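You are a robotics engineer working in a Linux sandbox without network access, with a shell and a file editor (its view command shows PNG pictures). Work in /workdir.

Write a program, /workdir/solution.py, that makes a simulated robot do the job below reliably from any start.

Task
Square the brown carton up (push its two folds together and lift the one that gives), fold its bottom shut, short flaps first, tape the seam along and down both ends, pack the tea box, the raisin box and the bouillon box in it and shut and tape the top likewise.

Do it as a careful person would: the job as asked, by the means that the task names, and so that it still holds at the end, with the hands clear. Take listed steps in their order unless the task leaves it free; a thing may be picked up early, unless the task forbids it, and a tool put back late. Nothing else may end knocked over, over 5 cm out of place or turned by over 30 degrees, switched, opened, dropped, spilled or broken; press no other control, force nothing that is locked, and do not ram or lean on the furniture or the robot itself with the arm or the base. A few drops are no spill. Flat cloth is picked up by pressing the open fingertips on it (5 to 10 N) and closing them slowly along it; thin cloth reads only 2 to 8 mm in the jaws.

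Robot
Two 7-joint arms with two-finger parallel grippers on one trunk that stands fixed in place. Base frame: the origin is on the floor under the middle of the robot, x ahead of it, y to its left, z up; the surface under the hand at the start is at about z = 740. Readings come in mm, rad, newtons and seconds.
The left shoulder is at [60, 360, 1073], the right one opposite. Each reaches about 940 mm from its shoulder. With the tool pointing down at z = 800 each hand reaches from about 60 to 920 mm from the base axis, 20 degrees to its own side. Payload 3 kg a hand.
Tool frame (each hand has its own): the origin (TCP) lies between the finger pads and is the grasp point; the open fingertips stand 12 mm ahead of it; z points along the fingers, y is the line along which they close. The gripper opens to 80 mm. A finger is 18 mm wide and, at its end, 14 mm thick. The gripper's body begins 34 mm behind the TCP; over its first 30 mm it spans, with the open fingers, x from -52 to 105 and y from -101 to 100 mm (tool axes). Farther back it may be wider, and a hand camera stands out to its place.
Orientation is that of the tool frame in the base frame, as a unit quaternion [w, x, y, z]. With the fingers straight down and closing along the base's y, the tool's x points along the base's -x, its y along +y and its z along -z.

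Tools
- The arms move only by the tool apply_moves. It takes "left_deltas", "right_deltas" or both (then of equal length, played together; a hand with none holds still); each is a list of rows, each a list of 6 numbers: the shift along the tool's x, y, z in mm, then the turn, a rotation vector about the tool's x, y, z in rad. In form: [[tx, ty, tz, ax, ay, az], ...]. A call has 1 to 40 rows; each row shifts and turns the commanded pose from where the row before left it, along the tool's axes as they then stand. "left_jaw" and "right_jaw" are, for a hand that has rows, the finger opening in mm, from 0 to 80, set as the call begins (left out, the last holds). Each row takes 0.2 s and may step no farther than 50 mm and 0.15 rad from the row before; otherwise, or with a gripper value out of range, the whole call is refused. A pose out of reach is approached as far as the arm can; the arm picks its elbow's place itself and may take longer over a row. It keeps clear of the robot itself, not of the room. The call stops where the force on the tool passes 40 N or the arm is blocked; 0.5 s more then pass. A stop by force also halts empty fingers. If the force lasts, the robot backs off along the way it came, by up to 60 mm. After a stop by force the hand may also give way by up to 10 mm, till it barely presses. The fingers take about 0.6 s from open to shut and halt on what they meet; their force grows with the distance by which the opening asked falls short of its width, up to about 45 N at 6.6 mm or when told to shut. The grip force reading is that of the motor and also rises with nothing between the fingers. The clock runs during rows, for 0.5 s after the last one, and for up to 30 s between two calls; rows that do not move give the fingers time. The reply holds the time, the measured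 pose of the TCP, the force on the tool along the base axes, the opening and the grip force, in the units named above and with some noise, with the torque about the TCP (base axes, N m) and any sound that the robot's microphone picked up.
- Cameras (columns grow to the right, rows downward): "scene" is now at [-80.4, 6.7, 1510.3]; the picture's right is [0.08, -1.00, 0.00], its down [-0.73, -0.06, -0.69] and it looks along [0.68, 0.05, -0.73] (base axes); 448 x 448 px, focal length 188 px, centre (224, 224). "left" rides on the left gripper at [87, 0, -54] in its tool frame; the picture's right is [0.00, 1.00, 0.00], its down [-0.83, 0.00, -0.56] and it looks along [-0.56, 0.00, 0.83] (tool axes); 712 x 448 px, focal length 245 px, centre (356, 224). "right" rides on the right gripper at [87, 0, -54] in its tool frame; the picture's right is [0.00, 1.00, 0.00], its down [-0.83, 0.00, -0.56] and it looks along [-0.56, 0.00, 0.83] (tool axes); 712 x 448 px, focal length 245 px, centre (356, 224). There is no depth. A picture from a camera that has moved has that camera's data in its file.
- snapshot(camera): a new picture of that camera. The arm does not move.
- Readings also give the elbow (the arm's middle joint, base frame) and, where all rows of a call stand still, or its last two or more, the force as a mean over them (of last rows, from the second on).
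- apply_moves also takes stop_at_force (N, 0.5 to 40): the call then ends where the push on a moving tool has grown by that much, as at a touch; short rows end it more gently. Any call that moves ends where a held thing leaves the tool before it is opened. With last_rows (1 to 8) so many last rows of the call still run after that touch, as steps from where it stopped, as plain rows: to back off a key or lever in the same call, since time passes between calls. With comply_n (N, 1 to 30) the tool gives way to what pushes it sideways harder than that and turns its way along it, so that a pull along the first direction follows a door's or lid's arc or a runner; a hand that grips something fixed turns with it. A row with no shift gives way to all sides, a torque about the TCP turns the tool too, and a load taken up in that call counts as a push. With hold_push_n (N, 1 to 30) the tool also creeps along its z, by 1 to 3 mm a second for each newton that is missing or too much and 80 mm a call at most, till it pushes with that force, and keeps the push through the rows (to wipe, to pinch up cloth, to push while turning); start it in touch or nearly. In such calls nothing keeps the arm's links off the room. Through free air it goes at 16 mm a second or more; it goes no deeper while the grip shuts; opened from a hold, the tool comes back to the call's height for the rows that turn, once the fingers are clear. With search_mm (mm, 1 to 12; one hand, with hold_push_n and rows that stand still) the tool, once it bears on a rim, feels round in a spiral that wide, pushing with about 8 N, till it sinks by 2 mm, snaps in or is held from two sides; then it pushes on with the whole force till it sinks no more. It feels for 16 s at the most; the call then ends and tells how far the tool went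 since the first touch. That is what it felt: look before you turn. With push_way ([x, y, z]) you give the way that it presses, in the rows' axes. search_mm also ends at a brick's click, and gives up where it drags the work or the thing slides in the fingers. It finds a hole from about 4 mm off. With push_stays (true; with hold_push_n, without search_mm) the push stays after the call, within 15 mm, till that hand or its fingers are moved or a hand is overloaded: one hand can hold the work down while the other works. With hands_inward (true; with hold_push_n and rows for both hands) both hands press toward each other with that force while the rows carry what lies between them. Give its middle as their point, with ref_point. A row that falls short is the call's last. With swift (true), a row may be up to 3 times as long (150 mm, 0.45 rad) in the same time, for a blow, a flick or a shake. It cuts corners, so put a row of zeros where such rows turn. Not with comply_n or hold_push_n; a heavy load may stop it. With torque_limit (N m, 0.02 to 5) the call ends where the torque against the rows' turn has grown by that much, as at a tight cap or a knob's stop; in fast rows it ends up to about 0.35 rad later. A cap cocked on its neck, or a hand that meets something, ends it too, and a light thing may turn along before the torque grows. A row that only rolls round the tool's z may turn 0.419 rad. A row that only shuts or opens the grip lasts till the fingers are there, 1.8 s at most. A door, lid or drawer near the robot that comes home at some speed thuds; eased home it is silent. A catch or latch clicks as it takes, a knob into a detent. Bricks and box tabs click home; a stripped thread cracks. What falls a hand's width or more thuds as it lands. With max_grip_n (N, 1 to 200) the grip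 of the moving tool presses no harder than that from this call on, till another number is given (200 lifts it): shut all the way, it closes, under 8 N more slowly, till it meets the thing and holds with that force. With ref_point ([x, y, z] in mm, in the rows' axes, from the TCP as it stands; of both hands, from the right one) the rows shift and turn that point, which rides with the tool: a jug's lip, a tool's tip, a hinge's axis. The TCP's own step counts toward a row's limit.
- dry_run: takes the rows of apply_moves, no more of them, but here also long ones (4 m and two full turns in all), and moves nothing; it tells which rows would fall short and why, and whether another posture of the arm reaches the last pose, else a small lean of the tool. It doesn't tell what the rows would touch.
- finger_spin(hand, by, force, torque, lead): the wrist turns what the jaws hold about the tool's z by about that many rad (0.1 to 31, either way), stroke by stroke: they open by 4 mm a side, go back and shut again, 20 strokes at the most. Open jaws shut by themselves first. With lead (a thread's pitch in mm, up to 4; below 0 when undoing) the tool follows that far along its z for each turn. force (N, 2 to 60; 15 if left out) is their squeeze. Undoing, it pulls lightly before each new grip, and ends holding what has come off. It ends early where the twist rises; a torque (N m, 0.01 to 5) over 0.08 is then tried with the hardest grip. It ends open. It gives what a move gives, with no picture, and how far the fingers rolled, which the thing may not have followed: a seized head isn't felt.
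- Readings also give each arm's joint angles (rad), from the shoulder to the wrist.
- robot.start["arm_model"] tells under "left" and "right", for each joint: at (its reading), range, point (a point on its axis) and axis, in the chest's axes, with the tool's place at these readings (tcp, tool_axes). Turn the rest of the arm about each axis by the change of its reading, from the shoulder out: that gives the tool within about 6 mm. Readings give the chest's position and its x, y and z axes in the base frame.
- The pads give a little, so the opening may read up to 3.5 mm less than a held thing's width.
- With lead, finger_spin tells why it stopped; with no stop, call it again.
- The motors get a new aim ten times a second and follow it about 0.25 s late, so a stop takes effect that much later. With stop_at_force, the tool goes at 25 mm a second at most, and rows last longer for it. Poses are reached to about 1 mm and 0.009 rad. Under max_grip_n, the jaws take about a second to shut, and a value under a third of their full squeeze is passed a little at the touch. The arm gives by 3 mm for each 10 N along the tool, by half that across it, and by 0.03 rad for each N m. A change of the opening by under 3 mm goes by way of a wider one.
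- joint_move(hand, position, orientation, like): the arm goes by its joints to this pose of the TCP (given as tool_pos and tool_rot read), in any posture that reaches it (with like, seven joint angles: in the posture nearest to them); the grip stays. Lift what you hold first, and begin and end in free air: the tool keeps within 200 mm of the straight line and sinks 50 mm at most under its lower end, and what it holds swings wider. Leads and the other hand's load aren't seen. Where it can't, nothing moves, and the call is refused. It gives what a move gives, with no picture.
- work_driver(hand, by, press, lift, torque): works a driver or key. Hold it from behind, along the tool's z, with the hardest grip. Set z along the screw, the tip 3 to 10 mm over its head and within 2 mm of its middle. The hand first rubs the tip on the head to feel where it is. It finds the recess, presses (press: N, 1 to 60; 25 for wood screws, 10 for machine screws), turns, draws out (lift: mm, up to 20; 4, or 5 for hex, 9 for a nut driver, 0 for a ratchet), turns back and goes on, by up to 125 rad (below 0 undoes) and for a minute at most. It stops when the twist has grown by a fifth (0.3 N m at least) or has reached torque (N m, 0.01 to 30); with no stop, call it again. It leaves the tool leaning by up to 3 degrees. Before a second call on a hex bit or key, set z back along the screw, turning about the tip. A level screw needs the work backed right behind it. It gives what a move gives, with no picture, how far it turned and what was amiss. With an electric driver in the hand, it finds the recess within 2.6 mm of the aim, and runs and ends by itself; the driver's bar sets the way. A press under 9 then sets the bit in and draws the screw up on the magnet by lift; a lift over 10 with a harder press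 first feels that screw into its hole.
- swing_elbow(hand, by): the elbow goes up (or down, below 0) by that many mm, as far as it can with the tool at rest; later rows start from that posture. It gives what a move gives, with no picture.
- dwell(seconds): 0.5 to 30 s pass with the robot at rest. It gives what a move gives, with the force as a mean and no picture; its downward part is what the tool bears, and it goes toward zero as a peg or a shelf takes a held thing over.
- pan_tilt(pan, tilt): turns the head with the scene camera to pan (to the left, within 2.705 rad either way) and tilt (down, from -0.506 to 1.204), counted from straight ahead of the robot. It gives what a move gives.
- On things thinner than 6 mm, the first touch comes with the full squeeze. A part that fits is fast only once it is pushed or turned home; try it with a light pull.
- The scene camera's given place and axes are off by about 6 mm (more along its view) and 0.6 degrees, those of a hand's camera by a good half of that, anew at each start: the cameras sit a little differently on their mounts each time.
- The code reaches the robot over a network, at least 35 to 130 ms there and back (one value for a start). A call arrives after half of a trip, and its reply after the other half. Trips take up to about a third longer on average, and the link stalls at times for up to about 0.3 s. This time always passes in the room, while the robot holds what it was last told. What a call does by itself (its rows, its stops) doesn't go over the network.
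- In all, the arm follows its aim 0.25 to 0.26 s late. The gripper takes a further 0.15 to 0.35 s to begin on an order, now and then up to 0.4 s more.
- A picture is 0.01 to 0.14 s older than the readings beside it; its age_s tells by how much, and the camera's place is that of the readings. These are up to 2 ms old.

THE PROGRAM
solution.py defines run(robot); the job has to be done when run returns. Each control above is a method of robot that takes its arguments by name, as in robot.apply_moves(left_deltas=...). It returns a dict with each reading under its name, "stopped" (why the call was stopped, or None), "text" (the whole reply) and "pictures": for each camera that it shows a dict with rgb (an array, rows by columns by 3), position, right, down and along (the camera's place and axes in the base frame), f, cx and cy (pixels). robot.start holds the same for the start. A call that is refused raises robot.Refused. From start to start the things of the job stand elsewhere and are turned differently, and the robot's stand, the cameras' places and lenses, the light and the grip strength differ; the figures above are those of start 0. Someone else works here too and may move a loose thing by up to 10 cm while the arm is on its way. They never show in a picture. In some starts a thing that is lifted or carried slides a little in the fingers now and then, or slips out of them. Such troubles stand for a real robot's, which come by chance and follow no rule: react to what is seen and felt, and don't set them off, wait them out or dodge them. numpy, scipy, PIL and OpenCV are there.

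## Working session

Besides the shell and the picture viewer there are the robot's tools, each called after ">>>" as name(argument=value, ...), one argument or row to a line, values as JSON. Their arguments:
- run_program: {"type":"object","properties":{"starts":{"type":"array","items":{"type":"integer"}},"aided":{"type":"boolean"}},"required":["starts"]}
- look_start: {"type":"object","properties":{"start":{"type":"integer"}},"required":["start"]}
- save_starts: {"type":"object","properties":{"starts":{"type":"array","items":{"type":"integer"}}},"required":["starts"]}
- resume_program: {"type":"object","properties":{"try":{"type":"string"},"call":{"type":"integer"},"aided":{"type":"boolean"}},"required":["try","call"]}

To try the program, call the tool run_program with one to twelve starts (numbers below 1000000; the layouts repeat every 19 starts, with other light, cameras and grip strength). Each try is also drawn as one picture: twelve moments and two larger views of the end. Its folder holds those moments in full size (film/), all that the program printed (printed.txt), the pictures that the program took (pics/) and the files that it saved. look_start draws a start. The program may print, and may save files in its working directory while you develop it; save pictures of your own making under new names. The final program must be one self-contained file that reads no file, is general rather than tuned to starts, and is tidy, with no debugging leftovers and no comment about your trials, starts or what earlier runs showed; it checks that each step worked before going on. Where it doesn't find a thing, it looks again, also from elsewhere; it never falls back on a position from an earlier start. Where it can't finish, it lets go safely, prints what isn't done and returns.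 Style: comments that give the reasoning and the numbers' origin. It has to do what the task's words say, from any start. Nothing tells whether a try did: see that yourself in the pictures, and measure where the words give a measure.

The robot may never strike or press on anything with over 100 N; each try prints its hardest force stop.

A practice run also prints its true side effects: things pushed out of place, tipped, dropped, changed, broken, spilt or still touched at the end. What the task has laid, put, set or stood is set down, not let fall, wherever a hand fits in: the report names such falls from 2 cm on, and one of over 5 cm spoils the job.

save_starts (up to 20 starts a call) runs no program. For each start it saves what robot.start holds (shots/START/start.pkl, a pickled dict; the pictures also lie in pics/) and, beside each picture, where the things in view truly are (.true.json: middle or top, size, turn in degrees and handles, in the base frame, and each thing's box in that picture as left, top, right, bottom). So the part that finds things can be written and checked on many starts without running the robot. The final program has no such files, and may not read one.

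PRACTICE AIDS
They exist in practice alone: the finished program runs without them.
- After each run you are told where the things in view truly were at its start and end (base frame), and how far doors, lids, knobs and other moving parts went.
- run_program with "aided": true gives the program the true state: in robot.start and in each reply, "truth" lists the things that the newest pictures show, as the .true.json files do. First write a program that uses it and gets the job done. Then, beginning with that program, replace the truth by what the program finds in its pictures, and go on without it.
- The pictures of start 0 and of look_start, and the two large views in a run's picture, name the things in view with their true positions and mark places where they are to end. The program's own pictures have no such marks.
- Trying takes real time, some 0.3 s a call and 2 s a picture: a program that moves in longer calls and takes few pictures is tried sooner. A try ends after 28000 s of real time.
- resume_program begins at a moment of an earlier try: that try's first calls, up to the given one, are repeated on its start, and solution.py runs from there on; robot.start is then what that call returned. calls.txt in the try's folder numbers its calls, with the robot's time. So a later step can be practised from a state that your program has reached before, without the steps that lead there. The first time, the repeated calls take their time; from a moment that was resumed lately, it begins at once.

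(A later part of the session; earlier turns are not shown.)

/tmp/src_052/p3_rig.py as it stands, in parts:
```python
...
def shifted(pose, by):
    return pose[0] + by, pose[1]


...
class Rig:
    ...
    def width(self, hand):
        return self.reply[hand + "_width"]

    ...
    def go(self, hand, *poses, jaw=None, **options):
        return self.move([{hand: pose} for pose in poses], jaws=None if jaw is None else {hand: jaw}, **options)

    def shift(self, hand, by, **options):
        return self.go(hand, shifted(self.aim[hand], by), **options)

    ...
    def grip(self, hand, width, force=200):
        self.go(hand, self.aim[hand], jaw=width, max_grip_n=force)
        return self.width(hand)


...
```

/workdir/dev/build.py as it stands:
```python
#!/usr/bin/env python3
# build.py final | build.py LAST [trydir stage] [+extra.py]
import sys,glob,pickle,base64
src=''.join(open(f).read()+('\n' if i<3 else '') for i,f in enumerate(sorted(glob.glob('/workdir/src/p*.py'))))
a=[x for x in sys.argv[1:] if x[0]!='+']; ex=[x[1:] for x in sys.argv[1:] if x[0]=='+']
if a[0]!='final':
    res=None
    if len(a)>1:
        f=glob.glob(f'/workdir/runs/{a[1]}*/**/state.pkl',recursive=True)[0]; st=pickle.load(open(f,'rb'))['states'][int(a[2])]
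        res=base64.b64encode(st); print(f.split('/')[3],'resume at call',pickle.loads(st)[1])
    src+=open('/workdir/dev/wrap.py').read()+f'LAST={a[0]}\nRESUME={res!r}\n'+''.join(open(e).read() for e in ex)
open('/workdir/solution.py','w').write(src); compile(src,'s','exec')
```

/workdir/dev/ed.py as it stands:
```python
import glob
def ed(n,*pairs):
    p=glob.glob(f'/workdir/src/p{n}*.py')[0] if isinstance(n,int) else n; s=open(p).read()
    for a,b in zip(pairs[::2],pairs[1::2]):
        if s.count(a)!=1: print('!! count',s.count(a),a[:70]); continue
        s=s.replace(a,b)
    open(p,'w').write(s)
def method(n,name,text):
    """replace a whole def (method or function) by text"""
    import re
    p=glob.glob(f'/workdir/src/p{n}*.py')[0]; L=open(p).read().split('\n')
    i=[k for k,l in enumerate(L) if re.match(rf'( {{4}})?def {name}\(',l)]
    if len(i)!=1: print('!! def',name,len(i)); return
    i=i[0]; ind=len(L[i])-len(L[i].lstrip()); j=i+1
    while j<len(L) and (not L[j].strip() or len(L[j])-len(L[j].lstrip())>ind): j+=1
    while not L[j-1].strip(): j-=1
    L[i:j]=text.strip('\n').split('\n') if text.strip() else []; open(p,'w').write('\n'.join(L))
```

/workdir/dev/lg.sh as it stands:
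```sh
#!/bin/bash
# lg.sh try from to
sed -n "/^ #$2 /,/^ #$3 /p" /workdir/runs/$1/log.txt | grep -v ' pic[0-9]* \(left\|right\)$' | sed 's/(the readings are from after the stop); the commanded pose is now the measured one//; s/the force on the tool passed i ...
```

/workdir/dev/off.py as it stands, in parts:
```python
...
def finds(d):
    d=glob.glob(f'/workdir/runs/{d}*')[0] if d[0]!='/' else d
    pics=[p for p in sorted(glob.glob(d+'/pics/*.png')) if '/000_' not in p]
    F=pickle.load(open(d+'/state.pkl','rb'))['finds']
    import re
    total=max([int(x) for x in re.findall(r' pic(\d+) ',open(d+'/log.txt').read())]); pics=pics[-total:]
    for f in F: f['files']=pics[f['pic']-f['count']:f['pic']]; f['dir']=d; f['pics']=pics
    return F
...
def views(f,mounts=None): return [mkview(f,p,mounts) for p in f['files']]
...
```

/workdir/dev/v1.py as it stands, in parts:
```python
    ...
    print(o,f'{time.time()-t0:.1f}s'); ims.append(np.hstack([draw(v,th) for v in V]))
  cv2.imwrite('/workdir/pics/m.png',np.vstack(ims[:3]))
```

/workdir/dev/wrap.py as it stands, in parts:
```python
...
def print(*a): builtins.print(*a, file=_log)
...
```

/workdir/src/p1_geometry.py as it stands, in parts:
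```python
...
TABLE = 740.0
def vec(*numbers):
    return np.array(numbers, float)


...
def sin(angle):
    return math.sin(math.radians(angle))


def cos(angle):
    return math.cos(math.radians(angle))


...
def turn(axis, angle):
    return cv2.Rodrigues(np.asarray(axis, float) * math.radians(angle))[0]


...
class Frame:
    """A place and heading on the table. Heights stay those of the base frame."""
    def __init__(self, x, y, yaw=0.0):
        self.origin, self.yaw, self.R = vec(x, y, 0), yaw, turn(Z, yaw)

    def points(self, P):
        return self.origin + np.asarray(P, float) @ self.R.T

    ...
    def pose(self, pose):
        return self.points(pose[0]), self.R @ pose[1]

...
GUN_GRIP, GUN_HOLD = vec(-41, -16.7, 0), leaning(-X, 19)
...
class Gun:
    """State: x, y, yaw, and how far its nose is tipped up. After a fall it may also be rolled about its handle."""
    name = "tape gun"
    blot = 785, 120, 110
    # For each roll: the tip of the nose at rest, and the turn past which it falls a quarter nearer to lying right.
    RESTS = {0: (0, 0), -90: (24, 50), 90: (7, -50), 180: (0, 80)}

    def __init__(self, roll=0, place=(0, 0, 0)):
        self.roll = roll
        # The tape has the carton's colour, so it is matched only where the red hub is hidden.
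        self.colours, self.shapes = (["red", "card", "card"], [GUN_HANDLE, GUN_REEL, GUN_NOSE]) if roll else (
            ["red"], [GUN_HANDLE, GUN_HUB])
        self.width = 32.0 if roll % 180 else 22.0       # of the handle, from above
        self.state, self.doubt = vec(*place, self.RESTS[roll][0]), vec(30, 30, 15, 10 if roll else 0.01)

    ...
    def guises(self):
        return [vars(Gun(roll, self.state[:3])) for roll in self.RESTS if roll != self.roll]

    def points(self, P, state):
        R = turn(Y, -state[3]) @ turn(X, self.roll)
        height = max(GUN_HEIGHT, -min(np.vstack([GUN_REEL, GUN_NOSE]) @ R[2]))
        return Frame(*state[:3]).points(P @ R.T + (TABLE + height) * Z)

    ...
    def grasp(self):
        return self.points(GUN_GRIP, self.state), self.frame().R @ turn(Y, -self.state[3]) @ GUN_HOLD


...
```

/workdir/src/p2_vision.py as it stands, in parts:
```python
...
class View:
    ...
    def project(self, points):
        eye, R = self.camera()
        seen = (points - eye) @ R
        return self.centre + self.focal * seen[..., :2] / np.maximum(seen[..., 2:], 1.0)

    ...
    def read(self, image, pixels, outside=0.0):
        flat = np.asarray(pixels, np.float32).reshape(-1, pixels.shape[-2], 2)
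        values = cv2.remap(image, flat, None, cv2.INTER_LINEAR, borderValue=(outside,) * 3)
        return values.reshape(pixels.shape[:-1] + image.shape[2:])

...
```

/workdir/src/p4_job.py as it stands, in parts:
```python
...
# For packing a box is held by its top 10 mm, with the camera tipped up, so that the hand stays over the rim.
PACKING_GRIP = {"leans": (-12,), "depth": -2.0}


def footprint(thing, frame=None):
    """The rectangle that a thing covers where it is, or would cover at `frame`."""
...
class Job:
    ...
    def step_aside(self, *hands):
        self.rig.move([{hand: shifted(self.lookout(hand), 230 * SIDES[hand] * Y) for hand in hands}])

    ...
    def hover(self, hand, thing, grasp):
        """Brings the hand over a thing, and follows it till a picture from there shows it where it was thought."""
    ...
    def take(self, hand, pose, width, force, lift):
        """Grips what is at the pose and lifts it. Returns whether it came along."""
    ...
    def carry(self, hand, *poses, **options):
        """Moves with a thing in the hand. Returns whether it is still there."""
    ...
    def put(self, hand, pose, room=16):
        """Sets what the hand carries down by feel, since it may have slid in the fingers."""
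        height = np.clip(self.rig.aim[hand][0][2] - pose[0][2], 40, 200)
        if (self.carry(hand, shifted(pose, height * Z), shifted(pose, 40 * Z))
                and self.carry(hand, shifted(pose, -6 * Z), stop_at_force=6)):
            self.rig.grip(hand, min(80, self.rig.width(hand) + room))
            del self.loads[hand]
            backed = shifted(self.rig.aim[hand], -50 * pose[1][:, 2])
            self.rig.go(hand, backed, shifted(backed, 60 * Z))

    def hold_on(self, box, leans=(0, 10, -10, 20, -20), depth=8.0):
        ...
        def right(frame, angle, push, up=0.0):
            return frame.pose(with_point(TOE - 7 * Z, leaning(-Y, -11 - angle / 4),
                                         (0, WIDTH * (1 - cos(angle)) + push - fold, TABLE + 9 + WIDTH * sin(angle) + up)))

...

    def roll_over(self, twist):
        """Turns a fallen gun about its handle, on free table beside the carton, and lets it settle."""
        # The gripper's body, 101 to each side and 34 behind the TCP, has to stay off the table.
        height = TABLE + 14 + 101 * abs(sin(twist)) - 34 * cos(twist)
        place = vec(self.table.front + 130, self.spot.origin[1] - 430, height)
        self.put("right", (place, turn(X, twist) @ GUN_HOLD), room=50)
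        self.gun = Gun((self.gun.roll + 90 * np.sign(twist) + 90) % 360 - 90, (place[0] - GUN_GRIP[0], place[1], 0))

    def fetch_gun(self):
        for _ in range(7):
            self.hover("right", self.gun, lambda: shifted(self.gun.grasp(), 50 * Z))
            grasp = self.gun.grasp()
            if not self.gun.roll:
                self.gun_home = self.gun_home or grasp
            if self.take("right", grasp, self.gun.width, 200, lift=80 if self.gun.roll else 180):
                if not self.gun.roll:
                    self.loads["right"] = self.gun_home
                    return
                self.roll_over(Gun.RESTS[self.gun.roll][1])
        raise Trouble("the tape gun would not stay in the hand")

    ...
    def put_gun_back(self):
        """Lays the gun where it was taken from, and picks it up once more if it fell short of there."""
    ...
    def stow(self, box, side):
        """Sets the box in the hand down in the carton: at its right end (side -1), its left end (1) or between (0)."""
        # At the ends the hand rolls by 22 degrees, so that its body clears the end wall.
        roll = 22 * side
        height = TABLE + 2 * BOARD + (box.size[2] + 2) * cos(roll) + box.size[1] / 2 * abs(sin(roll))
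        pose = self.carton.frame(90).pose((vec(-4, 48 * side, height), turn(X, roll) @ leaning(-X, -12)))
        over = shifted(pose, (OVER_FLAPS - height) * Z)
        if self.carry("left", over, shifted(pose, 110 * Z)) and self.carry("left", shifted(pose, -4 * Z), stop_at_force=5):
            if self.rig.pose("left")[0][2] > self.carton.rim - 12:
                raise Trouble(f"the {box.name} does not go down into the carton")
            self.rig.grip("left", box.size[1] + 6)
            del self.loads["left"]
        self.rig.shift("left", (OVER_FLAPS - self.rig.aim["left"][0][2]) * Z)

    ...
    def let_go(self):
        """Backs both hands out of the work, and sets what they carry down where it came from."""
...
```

```bash
cd /workdir; cat > /tmp/e.py <<'E'
import sys; sys.path.insert(0,'/workdir/dev')
from ed import *
ed(1,'''    # For each roll: the tip of the nose at rest, and the turn past which it falls a quarter nearer to lying right.
    RESTS = {0: (0, 0), -90: (24, 50), 90: (7, -50), 180: (0, 80)}
''','''    RESTS = {0: 0, -90: 24, 90: 7, 180: 0}      # roll: the tip of the nose with which it comes to rest
''','self.RESTS[roll][0]','self.RESTS[roll]',
'''        self.width = 32.0 if roll % 180 else 22.0       # of the handle, from above
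''','''        # On edge, the side plate lies beside the handle and is gripped with it.
        self.grip, self.width = (GUN_GRIP + (6, 0, -7), 44.0) if roll % 180 else (GUN_GRIP, 22.0)
''','self.points(GUN_GRIP, self.state)','self.points(self.grip, self.state)')
method(4,'roll_over','''
    def roll_over(self, twist, dip):
        """Turns a fallen gun about its handle, on free table beside the carton, and lets it settle on its next side."""
        # The gripper's body, 101 to each side and 34 behind the TCP, has to stay off the table.
        height = TABLE + 12 + 101 * abs(sin(twist)) - 34 * cos(twist)
        place = vec(self.table.front + 130, self.spot.origin[1] - 430, height)
        self.put("right", (place, turn(Y, dip) @ turn(X, twist) @ GUN_HOLD), room=60)
        self.gun = Gun((self.gun.roll + 90 * np.sign(twist) + 90) % 360 - 90, (place[0] - GUN_GRIP[0], place[1], 0))
''')
ed(4,'self.roll_over(Gun.RESTS[self.gun.roll][1])','self.roll_over(*RIGHTING[self.gun.roll])',
'''PACKING_GRIP = {"leans": (-12,), "depth": -2.0}
''','''PACKING_GRIP = {"leans": (-12,), "depth": -2.0}
# For each roll of a fallen gun: a turn that takes it past its tipping point, and the dip that then puts its nose on the table.
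RIGHTING = {-90: (50, 0), 90: (-50, 7), 180: (90, 22)}
''','''            backed = shifted(self.rig.aim[hand], -50 * pose[1][:, 2])
            self.rig.go(hand, backed, shifted(backed, 60 * Z))
''','''            back = -100 * pose[1][:, 2]
            self.rig.go(hand, *(shifted(self.rig.aim[hand], by) for by in (back, vec(*back[:2], 110))))
''')
E
python3 /tmp/e.py
cat > dev/x_roll.py <<'E'
def EXTRA(job):
    job.step_aside("left")
    def fell(*twists):
        for tw in twists:
            job.hover("right", job.gun, lambda: shifted(job.gun.grasp(), 50 * Z))
            job.gun_home = job.gun_home or job.gun.grasp()
            print("== FELL", tw, "from", job.gun.roll)
            if job.take("right", job.gun.grasp(), job.gun.width, 200, lift=80): job.roll_over(*tw)
        job.rig.go("right", shifted(job.gun_home, 170 * Z), jaw=80)
        job.gun = Gun(0, (*job.gun_home[0][:2], 0))
        print("== RECOVER")
        job.put_gun_back()
    for tw in [((-90, 22), (-50, 0)), ((90, 20),)]:
        try: fell(*tw)
        except Trouble as e: print("== TROUBLE", e); job.let_go()
E
python3 dev/build.py 0 +dev/x_roll.py
cat > dev/gl.sh <<'E'
#!/bin/bash
/workdir/dev/lg.sh $1 ${2:-12} ${3:-999} 190 | grep -v "take R[^|]*$\|seek R[^|]*$\|hover R[^|]*$" | sed 's/ carton([^ ]*//; s/ [A-Z][a-zA-Z]=[-0-9]*//g; s/tape gun //; s/\(0.0, \)\+/../g; s/ [0-9]*s / /'
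E
chmod +x dev/gl.sh
```

```text
(no output)
```

>>> run_program(
  starts=[50,6],
  aided=true,
)

```text
start 50: the program ran to its end; ended at 201 s after 139 calls; force stops 0; side effects: none; picture: runs/054_start50/film.png
truly, at the start (base frame, mm): brown carton middle [711.0, -83.0, 742.0], turned -82.0 degrees; tea box middle [690.0, 248.0, 760.0], turned -150.0 degrees; brown carton inside top [667.0, -89.0, 818.0], turned -82.0 degrees; raisin box middle [867.0, 195.0, 755.0], turned 22.0 degrees; bouillon box middle [687.0, 390.0, 756.0], turned -153.0 degrees; brown carton back bottom flap middle [642.0, -243.0, 751.0], turned to 0.0 degrees (shut 90.0, open 0.0); brown carton back wall middle [730.0, -232.0, 751.0], turned to 178.0 degrees (shut 90.0, open 0.0); brown carton front bottom flap middle [623.0, -95.0, 742.0], turned to 0.0 degrees (shut 90.0, open 0.0); brown carton left bottom flap middle [623.0, -64.0, 748.0], turned to 0.0 degrees (shut 90.0, open 0.0); brown carton back top flap middle [818.0, -220.0, 751.0], turned to 0.0 degrees (shut 90.0, open 0.0); brown carton left wall middle [707.0, -53.0, 748.0], turned to 2.0 degrees (shut 90.0, open 0.0); red tape gun middle [753.0, -503.0, 769.0], turned 10.0 degrees; brown carton front top flap middle [799.0, -71.0, 742.0], turned to 0.0 degrees (shut 90.0, open 0.0); brown carton left top flap middle [791.0, -42.0, 748.0], turned to 0.0 degrees (shut 90.0, open 0.0)
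truly, at the end (base frame, mm): brown carton middle [711.0, -83.0, 742.0], turned -82.0 degrees; tea box middle [690.0, 248.0, 760.0], turned -150.0 degrees; brown carton inside top [667.0, -89.0, 818.0], turned -82.0 degrees; raisin box middle [867.0, 195.0, 755.0], turned 22.0 degrees; bouillon box middle [687.0, 390.0, 756.0], turned -153.0 degrees; red tape gun middle [689.0, -431.0, 767.0], turned 1.0 degrees; brown carton right bottom flap middle [650.0, -273.0, 744.0], turned to -0.0 degrees (shut 90.0, open 0.0); brown carton back bottom flap middle [642.0, -243.0, 751.0], turned to 0.0 degrees (shut 90.0, open 0.0); brown carton back wall middle [730.0, -232.0, 751.0], turned to 178.0 degrees (shut 90.0, open 0.0); brown carton back top flap middle [818.0, -220.0, 751.0], turned to 0.0 degrees (shut 90.0, open 0.0); brown carton front bottom flap middle [623.0, -95.0, 742.0], turned to 0.0 degrees (shut 90.0, open 0.0)
truly, parts that move: brown carton back bottom flap turns from 90 (shut) to 0 (open) degrees: 0 at the start, 0 to 0 on the way, 0 at the end; brown carton back wall turns from 90 (shut) to 0 (open) degrees: 178 at the start, 178 to 178 on the way, 178 at the end; brown carton front bottom flap turns from 90 (shut) to 0 (open) degrees: 0 at the start, 0 to 0 on the way, 0 at the end; brown carton left bottom flap turns from 90 (shut) to 0 (open) degrees: 0 at the start, 0 to 0 on the way, 0 at the end; brown carton back top flap turns from 90 (shut) to 0 (open) degrees: 0 at the start, 0 to 0 on the way, 0 at the end; brown carton left wall turns from 90 (shut) to 0 (open) degrees: 2 at the start, 2 to 2 on the way, 2 at the end; brown carton front top flap turns from 90 (shut) to 0 (open) degrees: 0 at the start, 0 to 0 on the way, 0 at the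 end; brown carton left top flap turns from 90 (shut) to 0 (open) degrees: 0 at the start, 0 to 0 on the way, 0 at the end
ok

start 6: the program ran to its end; ended at 94 s after 40 calls; force stops 0; side effects: tape gun on the floor; picture: runs/054_start6/film.png
truly, at the start (base frame, mm): brown carton middle [665.0, -10.0, 742.0], turned -94.0 degrees; tea box middle [907.0, 113.0, 760.0], turned -10.0 degrees; brown carton inside top [620.0, -6.0, 818.0], turned -94.0 degrees; raisin box middle [873.0, 258.0, 755.0], turned 142.0 degrees; bouillon box middle [665.0, 231.0, 756.0], turned 61.0 degrees; brown carton back wall middle [653.0, -159.0, 751.0], turned to 178.0 degrees (shut 90.0, open 0.0); brown carton back bottom flap middle [565.0, -152.0, 751.0], turned to 0.0 degrees (shut 90.0, open 0.0); brown carton back top flap middle [742.0, -166.0, 751.0], turned to 0.0 degrees (shut 90.0, open 0.0); brown carton front bottom flap middle [576.0, -3.0, 742.0], turned to 0.0 degrees (shut 90.0, open 0.0); brown carton left wall middle [667.0, 20.0, 748.0], turned to 2.0 degrees (shut 90.0, open 0.0); brown carton left bottom flap middle [582.0, 27.0, 748.0], turned to 0.0 degrees (shut 90.0, open 0.0); brown carton front top flap middle [753.0, -17.0, 742.0], turned to 0.0 degrees (shut 90.0, open 0.0); brown carton left top flap middle [752.0, 14.0, 748.0], turned to 0.0 degrees (shut 90.0, open 0.0); red tape gun middle [775.0, -449.0, 769.0], turned 34.0 degrees
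truly, at the end (base frame, mm): brown carton middle [665.0, -10.0, 742.0], turned -94.0 degrees; tea box middle [907.0, 113.0, 760.0], turned -10.0 degrees; brown carton inside top [620.0, -6.0, 818.0], turned -94.0 degrees; raisin box middle [873.0, 258.0, 755.0], turned 142.0 degrees; bouillon box middle [665.0, 231.0, 756.0], turned 61.0 degrees
truly, parts that move: brown carton back wall turns from 90 (shut) to 0 (open) degrees: 178 at the start, 178 to 178 on the way, 178 at the end; brown carton back bottom flap turns from 90 (shut) to 0 (open) degrees: 0 at the start, 0 to 0 on the way, 0 at the end; brown carton back top flap turns from 90 (shut) to 0 (open) degrees: 0 at the start, 0 to 0 on the way, 0 at the end; brown carton front bottom flap turns from 90 (shut) to 0 (open) degrees: 0 at the start, 0 to 0 on the way, 0 at the end; brown carton left wall turns from 90 (shut) to 0 (open) degrees: 2 at the start, 2 to 2 on the way, 2 at the end; brown carton left bottom flap turns from 90 (shut) to 0 (open) degrees: 0 at the start, 0 to 0 on the way, 0 at the end; brown carton front top flap turns from 90 (shut) to 0 (open) degrees: 0 at the start, 0 to 0 on the way, 0 at the end; brown carton left top flap turns from 90 (shut) to 0 (open) degrees: 0 at the start, 0 to 0 on the way, 0 at the end
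ok
```

```bash
cd /workdir; dev/gl.sh 054_start6 12 28; echo; dev/gl.sh 054_start50 12 78 | cut -c1-150
```

```text
  FIND#12 ok q[1.0] (776,-449,34,0) err(0.9 0.4 -0.1)
== FELL (-90, 22) from 0
 #16 take R(750,-484,849)F(0,0,-3)w22 | gun(772,-448,848)y34 
 #17 put R(662,-459,892)F(0,-1,-4)w22 | gun(691,-460,862)y0t90 
 #18 put R(662,-460,848)F(0,0,-4)w22 | gun(691,-461,818)y0t90 
 #19 put R(662,-460,848)w80 | gun(673,-461,806)y2t90 
 #20 put R(631,-365,957)F(1,0,-5)w80 | gun(635,-393,904)y-40t87 
  FIND#22 NO q[..0.13, ..0.53, ..0.0] (703,-460,0,24)-90 err(68.0 -67.0 40.0)
  FIND#25 NO q[..0.06, ..0.06, ..0.0] (703,-460,0,24)-90 err(68.0 -67.0 40.0)
  FIND#27 NO q[..0.03, ..0.0] (703,-460,0,24)-90 err(68.0 -67.0 40.0)

  FIND#12 ok q[1.0] (753,-503,11,0) err(-0.4 -0.2 0.7)
== FELL (-90, 22) from 0
 #15 take R(716,-528,770)F(-1,0,4)w22 | gun(753,-504,769)y10 
 #16 take R(714,-528,851)F(0,-1,-5)w22 | gun(751,-504,850)y11 
 #17 put R(657,-460,895)F(0,0,-4)w22 | gun(689,-461,863)y1t90 
 #18 put R(656,-460,848)F(0,1,-4)w22 | gun(687,-460,817)y1t90 
 #19 put R(656,-460,848)w80 | gun(691,-460,817)y1t90 
 #20 put R(626,-367,958)w80 | gun(692,-460,817)y1t90 
  FIND#22 NO q[0.25, 0.26, 0.34, 0.11, ..0.12, ..0.28, 0.11, 0.12, 0.18, 0.12, 0.08, 0.11, 0.22, 0.14] (699,-460,0,24)-90 err(7.0 0.0 -1.0)
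  FIND#25 ok q[0.38, 0.21, 0.38, 0.18, 0.65, 0.21, 0.45, 0.29, 0.81, 0.27, 0.45, 0.29] (690,-458,1,-26)-90 err(-2.5 1.5 -0.2)
  FIND#27 ok q[0.9] (690,-459,1,-27)-90 err(-2.3 0.9 0.0)
== FELL (-50, 0) from -90
 #31 take R(665,-467,930)F(0,0,-4)w46 | gun(689,-461,895)y1t90 
 #32 put R(658,-458,847)F(0,0,-5)w46 | gun(695,-469,830)y-2t140 
 #33 put R(658,-459,817)F(-1,0,-2)w46 TOUCH | gun(695,-470,800)y-2t140 
 #34 put R(658,-460,816)F(1,-1,-2)w80 | gun(701,-460,790)y11t163 
 #35 put R(626,-387,926)w80 | gun(684,-444,767)y12t176 
 #36 fell R(716,-526,938)w80
== RECOVER
  FIND#38 NO q[..0.06, 0.17, 0.18, 0.07, 0.23, 0.05, 0.09, 0.14, 0.24, 0.09, 0.09, 0.24] (715,-527,0,0) err(31.4 -83.3 -12.0)
  FIND#41 ok q[..0.13, 0.12, 0.15, 0.11, 0.16, 0.12, 0.23, 0.69, 0.18, 0.07, 0.07, 0.09] (681,-443,11,2)180 err(-2.8 1.3 -0.6)
  FIND#43 ok q[0.75] (680,-443,12,3)180 err(-4.4 0.9 -0.1)
 #45 take R(635,-436,805)F(0,-2,4)w38 TOUCH | gun(684,-443,767)y12t176 
 #47 take R(635,-434,875)w37 | gun(684,-443,767)y11t176 
  FIND#49 ok q[0.76] (680,-443,11,3)180 err(-4.1 0.4 0.3)
  FIND#55 ok q[0.71, ..0.06, 0.25, 0.72, 0.47, 0.05, 0.06, 0.11, 0.44, 0.09, 0.09, 0.11, 0.45, 0.09, 0.12] (679,-442,11,3)180 err(-4.6 1.2 0.0)
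 #57 take R(636,-434,805)F(0,-2,3)w39 TOUCH | gun(684,-442,767)y11t176 
 #58 take R(637,-434,805)F(-1,-1,3)w39 | gun(685,-442,767)y10t176 
  FIND#61 ok q[0.76] (680,-441,10,3)180 err(-4.9 1.0 0.2)
 #63 take R(637,-432,806)F(0,-1,2)w39 TOUCH | gun(685,-441,767)y9t176 
 #65 take R(637,-431,876)w38 | gun(685,-440,767)y9t176 
  FIND#67 ok q[0.73, ..0.04, 0.29, 0.04, 0.11, 0.05, 0.07, 0.13, 0.44, 0.1, 0.1, 0.06, 0.43, 0.1, 0.1] (680,-440,9,3)180 err(-5.2 -0.1 0.1)
 #70 take R(638,-431,806)F(0,-1,4)w38 | gun(685,-440,767)y8t176 
  FIND#73 ok q[0.71, ..0.07, 0.26, 0.05, 0.51, 0.06, 0.05, 0.07, 0.45, 0.08, 0.13, 0.09, 0.45, 0.09, 0.12] (680,-439,8,3)180 err(-4.7 1.1 -0.0)
 #75 take R(636,-425,804)F(-2,1,2)w38 TOUCH | gun(685,-439,767)y7t176 
 #76 take R(636,-425,805)w38 | gun(686,-439,767)y7t176 
```

```bash
cd /workdir; cat > /tmp/t2.py <<'E'
exec(open('/workdir/dev/off.py').read())
F=[f for f in finds('054_start50') if f['n']==43][0]
v,=views(F)
fr=Frame(684,-444,12)
xs,ys=np.meshgrid(np.arange(-100,170,0.4),np.arange(80,-80,-0.4))
P=fr.points(np.dstack([xs,-ys,np.full(xs.shape,767+28)]))
im=np.clip(v.read(v.rgb,v.project(P))*1.5,0,255).astype(np.uint8)[:,:,::-1].copy()
for x in range(-100,170,25):
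  for y in range(-75,80,25):
    c=(int((x+100)/0.4),int((80-y)/0.4)); cv2.circle(im,c,2,(255,255,0),-1)
    if y==75: cv2.putText(im,str(x),c,0,0.4,(255,255,0))
    if x==-100: cv2.putText(im,str(y),c,0,0.4,(255,255,0))
cv2.imwrite('/workdir/pics/m.png',im)
E
python3 /tmp/t2.py
```

```text
(no output)
```

View /workdir/pics/m.png

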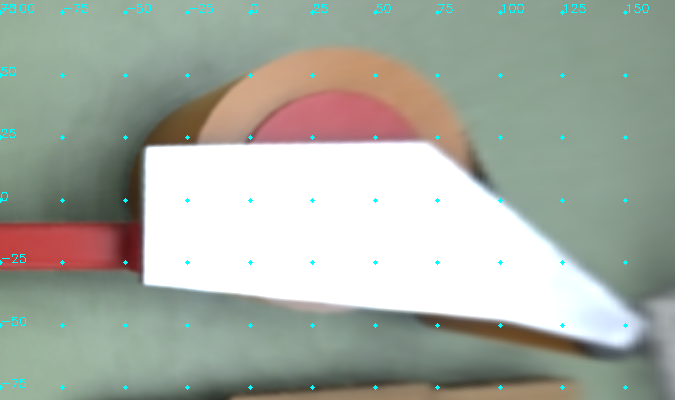

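```bash
cd /workdir; cat > /tmp/e.py <<'E'
import sys; sys.path.insert(0,'/workdir/dev')
from ed import *
ed(1,'''    RESTS = {0: 0, -90: 24, 90: 7, 180: 0}      # roll: the tip of the nose with which it comes to rest
''','''    RESTS = [(0, 0), (-90, 24), (-90, -27), (90, 7), (180, 0)]      # roll and tip with which it comes to rest
''','def __init__(self, roll=0, place=(0, 0, 0)):','def __init__(self, place=(0, 0, 0), roll=0, tip=0):','self.RESTS[roll]','tip',
'''        # On edge, the side plate lies beside the handle and is gripped with it.
        self.grip, self.width = (GUN_GRIP + (6, 0, -7), 44.0) if roll % 180 else (GUN_GRIP, 22.0)
''','''        # The side plate begins at x = -42. Upside down the fingers have to stay behind it; on edge they grip it too.
        offset, self.width = {0: ((0, 0, 0), 22.0), 90: ((6, 0, -7), 44.0), 180: ((-18, 0, 0), 22.0)}[abs(roll)]
        self.grip = GUN_GRIP + offset
''','[vars(Gun(roll, self.state[:3])) for roll in self.RESTS if roll != self.roll]','[vars(Gun(self.state[:3], *rest)) for rest in self.RESTS]')
method(4,'put','''
    def lower(self, hand, pose):
        """Brings what the hand carries down by feel, since it may have slid in the fingers."""
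        height = np.clip(self.rig.aim[hand][0][2] - pose[0][2], 40, 200)
        return (self.carry(hand, shifted(pose, height * Z), shifted(pose, 40 * Z))
                and self.carry(hand, shifted(pose, -6 * Z), stop_at_force=6))

    def release(self, hand, width):
        self.rig.grip(hand, min(width, 80))
        del self.loads[hand]

    def put(self, hand, pose):
        if self.lower(hand, pose):
            self.release(hand, self.rig.width(hand) + 16)
            self.rig.shift(hand, 110 * Z)
''')
method(4,'roll_over','''
    def roll_over(self, twist, dip):
        """Turns a fallen gun about its handle, on free table beside the carton, and lets it settle on its next side."""
        # The gripper's body, 101 to each side and 34 behind the TCP, has to stay off the table.
        height = TABLE + 12 + 101 * abs(sin(twist)) - 34 * cos(twist)
        place = vec(self.table.front + 140, self.spot.origin[1] - 450, height)
        if self.lower("right", (place, turn(Y, dip) @ turn(X, twist) @ GUN_HOLD)):
            self.release("right", 80)
            # The handle lies on the lower finger now, and slides off it as the hand turns upright.
            self.rig.go("right", (place, GUN_HOLD), (place + 110 * Z, GUN_HOLD))
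        self.gun.state[:3] = place[0] - self.gun.grip[0], place[1], 0
''')
ed(4,'''            self.rig.grip("left", box.size[1] + 6)
            del self.loads["left"]
''','''            self.release("left", box.size[1] + 6)
''','180: (90, 22)}','180: (90, 12)}','and the dip that then puts its nose on the table.','and a dip of its nose toward the table.')
E
python3 /tmp/e.py; sed -i 's/Gun(0, (\*job.gun_home\[0\]\[:2\], 0))/Gun((*job.gun_home[0][:2], 0))/; s/(-90, 22)/(-90, 12)/; s/(90, 20)/(90, 18)/' dev/x_roll.py; python3 dev/build.py 0 +dev/x_roll.py
```

```text
(no output)
```

>>> run_program(
  starts=[50,6],
  aided=true,
)

```text
start 50: the program ran to its end; ended at 111 s after 72 calls; force stops 0; side effects: none; picture: runs/055_start50/film.png
truly, at the start (base frame, mm): brown carton middle [711.0, -83.0, 742.0], turned -82.0 degrees; tea box middle [690.0, 248.0, 760.0], turned -150.0 degrees; brown carton inside top [667.0, -89.0, 818.0], turned -82.0 degrees; raisin box middle [867.0, 195.0, 755.0], turned 22.0 degrees; bouillon box middle [687.0, 390.0, 756.0], turned -153.0 degrees; brown carton back bottom flap middle [642.0, -243.0, 751.0], turned to 0.0 degrees (shut 90.0, open 0.0); brown carton back wall middle [730.0, -232.0, 751.0], turned to 178.0 degrees (shut 90.0, open 0.0); brown carton front bottom flap middle [623.0, -95.0, 742.0], turned to 0.0 degrees (shut 90.0, open 0.0); brown carton left bottom flap middle [623.0, -64.0, 748.0], turned to 0.0 degrees (shut 90.0, open 0.0); brown carton back top flap middle [818.0, -220.0, 751.0], turned to 0.0 degrees (shut 90.0, open 0.0); brown carton left wall middle [707.0, -53.0, 748.0], turned to 2.0 degrees (shut 90.0, open 0.0); red tape gun middle [753.0, -503.0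, 769.0], turned 10.0 degrees; brown carton front top flap middle [799.0, -71.0, 742.0], turned to 0.0 degrees (shut 90.0, open 0.0); brown carton left top flap middle [791.0, -42.0, 748.0], turned to 0.0 degrees (shut 90.0, open 0.0)
truly, at the end (base frame, mm): brown carton middle [711.0, -83.0, 742.0], turned -82.0 degrees; tea box middle [690.0, 248.0, 760.0], turned -150.0 degrees; brown carton inside top [667.0, -89.0, 818.0], turned -82.0 degrees; raisin box middle [867.0, 195.0, 755.0], turned 22.0 degrees; bouillon box middle [687.0, 390.0, 756.0], turned -153.0 degrees; red tape gun middle [752.0, -502.0, 769.0], turned 11.0 degrees; brown carton right bottom flap middle [650.0, -273.0, 744.0], turned to -0.0 degrees (shut 90.0, open 0.0); brown carton right wall middle [734.0, -262.0, 744.0], turned to 2.0 degrees (shut 90.0, open 0.0); brown carton back bottom flap middle [642.0, -243.0, 751.0], turned to 0.0 degrees (shut 90.0, open 0.0); brown carton back wall middle [730.0, -232.0, 751.0], turned to 178.0 degrees (shut 90.0, open 0.0); brown carton right top flap middle [819.0, -250.0, 744.0], turned to -0.0 degrees (shut 90.0, open 0.0); brown carton back top flap middle [818.0, -220.0, 751.0], turned to 0.0 degrees (shut 90.0, open 0.0)
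truly, parts that move: brown carton back bottom flap turns from 90 (shut) to 0 (open) degrees: 0 at the start, 0 to 0 on the way, 0 at the end; brown carton back wall turns from 90 (shut) to 0 (open) degrees: 178 at the start, 178 to 178 on the way, 178 at the end; brown carton front bottom flap turns from 90 (shut) to 0 (open) degrees: 0 at the start, 0 to 0 on the way, 0 at the end; brown carton left bottom flap turns from 90 (shut) to 0 (open) degrees: 0 at the start, 0 to 0 on the way, 0 at the end; brown carton back top flap turns from 90 (shut) to 0 (open) degrees: 0 at the start, 0 to 0 on the way, 0 at the end; brown carton left wall turns from 90 (shut) to 0 (open) degrees: 2 at the start, 2 to 2 on the way, 2 at the end; brown carton front top flap turns from 90 (shut) to 0 (open) degrees: 0 at the start, 0 to 0 on the way, 0 at the end; brown carton left top flap turns from 90 (shut) to 0 (open) degrees: 0 at the start, 0 to 0 on the way, 0 at the end
ok

start 6: the program ran to its end; ended at 127 s after 72 calls; force stops 0; side effects: none; picture: runs/055_start6/film.png
truly, at the start (base frame, mm): brown carton middle [665.0, -10.0, 742.0], turned -94.0 degrees; tea box middle [907.0, 113.0, 760.0], turned -10.0 degrees; brown carton inside top [620.0, -6.0, 818.0], turned -94.0 degrees; raisin box middle [873.0, 258.0, 755.0], turned 142.0 degrees; bouillon box middle [665.0, 231.0, 756.0], turned 61.0 degrees; brown carton back wall middle [653.0, -159.0, 751.0], turned to 178.0 degrees (shut 90.0, open 0.0); brown carton back bottom flap middle [565.0, -152.0, 751.0], turned to 0.0 degrees (shut 90.0, open 0.0); brown carton back top flap middle [742.0, -166.0, 751.0], turned to 0.0 degrees (shut 90.0, open 0.0); brown carton front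 bottom flap middle [576.0, -3.0, 742.0], turned to 0.0 degrees (shut 90.0, open 0.0); brown carton left wall middle [667.0, 20.0, 748.0], turned to 2.0 degrees (shut 90.0, open 0.0); brown carton left bottom flap middle [582.0, 27.0, 748.0], turned to 0.0 degrees (shut 90.0, open 0.0); brown carton front top flap middle [753.0, -17.0, 742.0], turned to 0.0 degrees (shut 90.0, open 0.0); brown carton left top flap middle [752.0, 14.0, 748.0], turned to 0.0 degrees (shut 90.0, open 0.0); red tape gun middle [775.0, -449.0, 769.0], turned 34.0 degrees
truly, at the end (base frame, mm): brown carton middle [665.0, -10.0, 742.0], turned -94.0 degrees; tea box middle [907.0, 113.0, 760.0], turned -10.0 degrees; brown carton inside top [620.0, -6.0, 818.0], turned -94.0 degrees; raisin box middle [873.0, 258.0, 755.0], turned 142.0 degrees; bouillon box middle [665.0, 231.0, 756.0], turned 61.0 degrees; red tape gun middle [775.0, -450.0, 769.0], turned 34.0 degrees; brown carton right top flap middle [736.0, -196.0, 744.0], turned to -0.0 degrees (shut 90.0, open 0.0); brown carton right wall middle [651.0, -189.0, 744.0], turned to 2.0 degrees (shut 90.0, open 0.0); brown carton back top flap middle [742.0, -166.0, 751.0], turned to 0.0 degrees (shut 90.0, open 0.0); brown carton back wall middle [653.0, -159.0, 751.0], turned to 178.0 degrees (shut 90.0, open 0.0); brown carton right bottom flap middle [566.0, -183.0, 744.0], turned to -0.0 degrees (shut 90.0, open 0.0); brown carton back bottom flap middle [565.0, -152.0, 751.0], turned to 0.0 degrees (shut 90.0, open 0.0); brown carton left bottom flap middle [582.0, 27.0, 748.0], turned to 0.0 degrees (shut 90.0, open 0.0); brown carton left wall middle [667.0, 20.0, 748.0], turned to 2.0 degrees (shut 90.0, open 0.0)
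truly, parts that move: brown carton back wall turns from 90 (shut) to 0 (open) degrees: 178 at the start, 178 to 178 on the way, 178 at the end; brown carton back bottom flap turns from 90 (shut) to 0 (open) degrees: 0 at the start, 0 to 0 on the way, 0 at the end; brown carton back top flap turns from 90 (shut) to 0 (open) degrees: 0 at the start, 0 to 0 on the way, 0 at the end; brown carton front bottom flap turns from 90 (shut) to 0 (open) degrees: 0 at the start, 0 to 0 on the way, 0 at the end; brown carton left wall turns from 90 (shut) to 0 (open) degrees: 2 at the start, 2 to 2 on the way, 2 at the end; brown carton left bottom flap turns from 90 (shut) to 0 (open) degrees: 0 at the start, 0 to 0 on the way, 0 at the end; brown carton front top flap turns from 90 (shut) to 0 (open) degrees: 0 at the start, 0 to 0 on the way, 0 at the end; brown carton left top flap turns from 90 (shut) to 0 (open) degrees: 0 at the start, 0 to 0 on the way, 0 at the end
ok
```

```bash
cd /workdir; for s in 6 50; do dev/gl.sh 055_start$s 12 110 | grep -v "lower R.*t[01] *$\| take R.*w22 |\|put R" | sed 's/q\[[^]]*\]//; s/F([^)]*)//' | cut -c1-130; echo; done
```

```text
  FIND#12 ok  (776,-448,34,0) err(1.2 0.5 -0.1)
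== FELL (-90, 12) from 0
 #14 take R(752,-485,770)w38 | gun(774,-449,769)y34 
 #17 lower R(672,-478,892)w22 | gun(706,-478,867)y1t90 
 #18 lower R(672,-480,849)w22 | gun(706,-480,824)y1t90 
 #19 release R(672,-480,849)w80 | gun(693,-483,809)y4t90 
 #20 roll_over R(671,-479,963)w80 | gun(673,-492,769)y-26 
  FIND#22 ok  (674,-493,-25,0) err(0.8 -0.7 1.1)
  FIND#24 ok  (674,-493,-25,0) err(1.1 -0.6 0.7)
== FELL (-50, 0) from 0
 #26 take R(630,-490,769)w38 | gun(673,-492,769)y-26t1 
 #29 lower R(672,-480,846)w22 | gun(712,-468,833)y1t50 
 #30 lower R(672,-482,814)w22 TOUCH | gun(711,-470,802)y1t50 
 #31 release R(672,-482,815)w80 | gun(709,-535,769)y-9 
 #32 roll_over R(674,-476,915)w80
 #33 fell R(750,-483,940)w80
== RECOVER
  FIND#35 ok  (710,-535,-9,0) err(0.9 0.2 0.4)
  FIND#37 ok  (710,-536,-8,0) err(1.1 -0.8 0.6)
 #39 take R(666,-545,767)w38 | gun(708,-535,770)y-9t1 
 #44 release R(750,-487,768)w38 | gun(773,-450,769)y34t1 
 #46 put_gun_back R(753,-483,939)w80
  FIND#47 ok  (775,-450,34,0) err(1.5 0.2 -0.1)
  FIND#49 ok  (775,-450,34,0) err(1.7 0.0 -0.2)
== FELL (90, 18) from 0
 #54 lower R(671,-480,890)w22 | gun(715,-477,894)y0t90 
 #55 lower R(672,-479,846)w22 | gun(715,-476,850)y0t90 
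 #56 release R(672,-479,845)w80 | gun(706,-476,828)y0t90 
 #57 roll_over R(671,-480,960)w80 | gun(676,-435,769)y41 
 #58 fell R(751,-486,938)w80
== RECOVER
  FIND#60 ok  (677,-436,41,0) err(1.1 -0.8 -0.3)
  FIND#62 ok  (677,-435,41,0) err(1.2 -0.1 -0.1)
 #64 take R(657,-476,768)w38 | gun(675,-436,769)y41t1 
 #69 release R(750,-487,770)w38 | gun(775,-450,769)y34 
 #71 put_gun_back R(751,-485,938)w80
  FIND#72 ok  (776,-450,34,0) err(1.3 -0.0 0.0)
== END ok 127s
ERR [[1.8, 3.41, 4.88], [0.22, 0.38, 0.69]]

  FIND#12 ok  (752,-503,11,0) err(-0.7 -0.2 0.5)
== FELL (-90, 12) from 0
 #17 lower R(667,-480,894)w22 | gun(704,-479,868)y1t90 
 #18 lower R(666,-480,848)w22 | gun(703,-480,822)y1t89 
 #19 release R(666,-480,847)w80 | gun(686,-483,803)y2t90 
 #20 roll_over R(667,-481,965)w80 | gun(650,-508,769)y-19 
  FIND#22 ok  (648,-508,-19,0) err(-1.6 -0.2 0.4)
  FIND#24 ok  (649,-508,-18,0) err(-0.7 -0.1 0.5)
== FELL (-50, 0) from 0
 #29 lower R(669,-479,847)w22 | gun(709,-468,833)y1t50 
 #30 lower R(668,-480,816)w22 TOUCH | gun(709,-469,802)y1t50 
 #31 release R(669,-480,816)w80 | gun(711,-514,769)y-7 
 #32 roll_over R(669,-478,918)w80
 #33 fell R(713,-527,938)w80
== RECOVER
  FIND#35 ok  (710,-514,-6,0) err(-0.9 0.2 0.7)
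  FIND#37 ok  (710,-514,-7,0) err(-1.0 0.3 0.4)
 #42 lower R(715,-528,809)w22 | gun(752,-504,808)y10 
 #43 lower R(715,-528,770)w22 TOUCH | gun(752,-504,769)y11 
 #44 release R(716,-528,771)w38 | gun(753,-504,769)y11 
 #46 put_gun_back R(715,-528,940)w80
  FIND#47 ok  (752,-503,11,0) err(-1.4 0.6 -0.1)
  FIND#49 ok  (752,-503,11,0) err(-1.1 0.6 -0.1)
== FELL (90, 18) from 0
 #54 lower R(667,-480,893)w22 | gun(712,-479,896)y0t90 
 #55 lower R(668,-480,846)w22 | gun(713,-479,850)y-1t90 
 #56 release R(668,-480,847)w80 | gun(704,-479,829)y0t90 
 #57 roll_over R(667,-480,965)w80 | gun(663,-445,769)y13 
 #58 fell R(715,-528,939)w80
== RECOVER
  FIND#60 ok  (662,-445,13,0) err(-0.6 0.5 0.5)
  FIND#62 ok  (662,-444,13,0) err(-1.1 0.6 0.3)
 #69 release R(714,-526,770)w38 | gun(752,-502,769)y11 
 #71 put_gun_back R(714,-527,940)w80
  FIND#72 ok  (751,-502,11,0) err(-1.0 0.5 0.1)
== END ok 111s
ERR [[1.08, 2.5, 2.93], [0.26, 0.44, 0.62]]
```

```bash
cd /workdir; cat > /tmp/e.py <<'E'
import sys; sys.path.insert(0,'/workdir/dev')
from ed import *
method(4,'roll_over','''
    def roll_over(self, twist, dip):
        """Turns a fallen gun about its handle, on free table beside the carton, and lets it settle on its next side."""
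        # The gripper's body, 101 to each side and 34 behind the TCP, has to stay off the table.
        height = TABLE + 14 + 101 * abs(sin(twist)) - 34 * cos(twist)
        place, R = vec(self.table.front + 160, self.spot.origin[1] - 450, height), turn(Y, dip) @ turn(X, twist) @ GUN_HOLD
        if self.lower("right", (place, R)):
            self.release("right", 80)
            aside = place - 160 * R[:, 2] * (0, 1, 1)
            self.rig.go("right", (aside, R), (aside + 100 * Z, R), step=20)
        self.gun.state[:3] = place[0] - self.gun.grip[0], place[1], 0
''')
ed(4,'180: (90, 12)}','180: (90, 28)}','and a dip of its nose toward the table.','and the dip that puts its nose on the table.')
E
python3 /tmp/e.py; sed -i 's/(-90, 12)/(-90, 29)/' dev/x_roll.py; python3 dev/build.py 0 +dev/x_roll.py
```

```text
(no output)
```

>>> run_program(
  starts=[50,6],
  aided=true,
)

```text
start 50: the program ran to its end; ended at 176 s after 99 calls; force stops 0; side effects: none; picture: runs/056_start50/film.png
truly, at the start (base frame, mm): brown carton middle [711.0, -83.0, 742.0], turned -82.0 degrees; tea box middle [690.0, 248.0, 760.0], turned -150.0 degrees; brown carton inside top [667.0, -89.0, 818.0], turned -82.0 degrees; raisin box middle [867.0, 195.0, 755.0], turned 22.0 degrees; bouillon box middle [687.0, 390.0, 756.0], turned -153.0 degrees; brown carton back bottom flap middle [642.0, -243.0, 751.0], turned to 0.0 degrees (shut 90.0, open 0.0); brown carton back wall middle [730.0, -232.0, 751.0], turned to 178.0 degrees (shut 90.0, open 0.0); brown carton front bottom flap middle [623.0, -95.0, 742.0], turned to 0.0 degrees (shut 90.0, open 0.0); brown carton left bottom flap middle [623.0, -64.0, 748.0], turned to 0.0 degrees (shut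 90.0, open 0.0); brown carton back top flap middle [818.0, -220.0, 751.0], turned to 0.0 degrees (shut 90.0, open 0.0); brown carton left wall middle [707.0, -53.0, 748.0], turned to 2.0 degrees (shut 90.0, open 0.0); red tape gun middle [753.0, -503.0, 769.0], turned 10.0 degrees; brown carton front top flap middle [799.0, -71.0, 742.0], turned to 0.0 degrees (shut 90.0, open 0.0); brown carton left top flap middle [791.0, -42.0, 748.0], turned to 0.0 degrees (shut 90.0, open 0.0)
truly, at the end (base frame, mm): brown carton middle [711.0, -83.0, 742.0], turned -82.0 degrees; tea box middle [690.0, 248.0, 760.0], turned -150.0 degrees; brown carton inside top [667.0, -89.0, 818.0], turned -82.0 degrees; raisin box middle [867.0, 195.0, 755.0], turned 22.0 degrees; bouillon box middle [687.0, 390.0, 756.0], turned -153.0 degrees; red tape gun middle [756.0, -501.0, 769.0], turned 11.0 degrees; brown carton right bottom flap middle [650.0, -273.0, 744.0], turned to -0.0 degrees (shut 90.0, open 0.0); brown carton right wall middle [734.0, -262.0, 744.0], turned to 2.0 degrees (shut 90.0, open 0.0); brown carton back bottom flap middle [642.0, -243.0, 751.0], turned to 0.0 degrees (shut 90.0, open 0.0); brown carton back wall middle [730.0, -232.0, 751.0], turned to 178.0 degrees (shut 90.0, open 0.0); brown carton right top flap middle [819.0, -250.0, 744.0], turned to -0.0 degrees (shut 90.0, open 0.0); brown carton back top flap middle [818.0, -220.0, 751.0], turned to 0.0 degrees (shut 90.0, open 0.0)
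truly, parts that move: brown carton back bottom flap turns from 90 (shut) to 0 (open) degrees: 0 at the start, 0 to 0 on the way, 0 at the end; brown carton back wall turns from 90 (shut) to 0 (open) degrees: 178 at the start, 178 to 178 on the way, 178 at the end; brown carton front bottom flap turns from 90 (shut) to 0 (open) degrees: 0 at the start, 0 to 0 on the way, 0 at the end; brown carton left bottom flap turns from 90 (shut) to 0 (open) degrees: 0 at the start, 0 to 0 on the way, 0 at the end; brown carton back top flap turns from 90 (shut) to 0 (open) degrees: 0 at the start, 0 to 0 on the way, 0 at the end; brown carton left wall turns from 90 (shut) to 0 (open) degrees: 2 at the start, 2 to 2 on the way, 2 at the end; brown carton front top flap turns from 90 (shut) to 0 (open) degrees: 0 at the start, 0 to 0 on the way, 0 at the end; brown carton left top flap turns from 90 (shut) to 0 (open) degrees: 0 at the start, 0 to 0 on the way, 0 at the end
ok

start 6: the program ran to its end; ended at 218 s after 101 calls; force stops 0; side effects: tape gun on the floor; picture: runs/056_start6/film.png
truly, at the start (base frame, mm): brown carton middle [665.0, -10.0, 742.0], turned -94.0 degrees; tea box middle [907.0, 113.0, 760.0], turned -10.0 degrees; brown carton inside top [620.0, -6.0, 818.0], turned -94.0 degrees; raisin box middle [873.0, 258.0, 755.0], turned 142.0 degrees; bouillon box middle [665.0, 231.0, 756.0], turned 61.0 degrees; brown carton back wall middle [653.0, -159.0, 751.0], turned to 178.0 degrees (shut 90.0, open 0.0); brown carton back bottom flap middle [565.0, -152.0, 751.0], turned to 0.0 degrees (shut 90.0, open 0.0); brown carton back top flap middle [742.0, -166.0, 751.0], turned to 0.0 degrees (shut 90.0, open 0.0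); brown carton front bottom flap middle [576.0, -3.0, 742.0], turned to 0.0 degrees (shut 90.0, open 0.0); brown carton left wall middle [667.0, 20.0, 748.0], turned to 2.0 degrees (shut 90.0, open 0.0); brown carton left bottom flap middle [582.0, 27.0, 748.0], turned to 0.0 degrees (shut 90.0, open 0.0); brown carton front top flap middle [753.0, -17.0, 742.0], turned to 0.0 degrees (shut 90.0, open 0.0); brown carton left top flap middle [752.0, 14.0, 748.0], turned to 0.0 degrees (shut 90.0, open 0.0); red tape gun middle [775.0, -449.0, 769.0], turned 34.0 degrees
truly, at the end (base frame, mm): brown carton middle [665.0, -10.0, 742.0], turned -94.0 degrees; tea box middle [907.0, 113.0, 760.0], turned -10.0 degrees; brown carton inside top [620.0, -6.0, 818.0], turned -94.0 degrees; raisin box middle [873.0, 258.0, 755.0], turned 142.0 degrees; bouillon box middle [665.0, 231.0, 756.0], turned 61.0 degrees
truly, parts that move: brown carton back wall turns from 90 (shut) to 0 (open) degrees: 178 at the start, 178 to 178 on the way, 178 at the end; brown carton back bottom flap turns from 90 (shut) to 0 (open) degrees: 0 at the start, 0 to 0 on the way, 0 at the end; brown carton back top flap turns from 90 (shut) to 0 (open) degrees: 0 at the start, 0 to 0 on the way, 0 at the end; brown carton front bottom flap turns from 90 (shut) to 0 (open) degrees: 0 at the start, 0 to 0 on the way, 0 at the end; brown carton left wall turns from 90 (shut) to 0 (open) degrees: 2 at the start, 2 to 2 on the way, 2 at the end; brown carton left bottom flap turns from 90 (shut) to 0 (open) degrees: 0 at the start, 0 to 0 on the way, 0 at the end; brown carton front top flap turns from 90 (shut) to 0 (open) degrees: 0 at the start, 0 to 0 on the way, 0 at the end; brown carton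 left top flap turns from 90 (shut) to 0 (open) degrees: 0 at the start, 0 to 0 on the way, 0 at the end
ok
```

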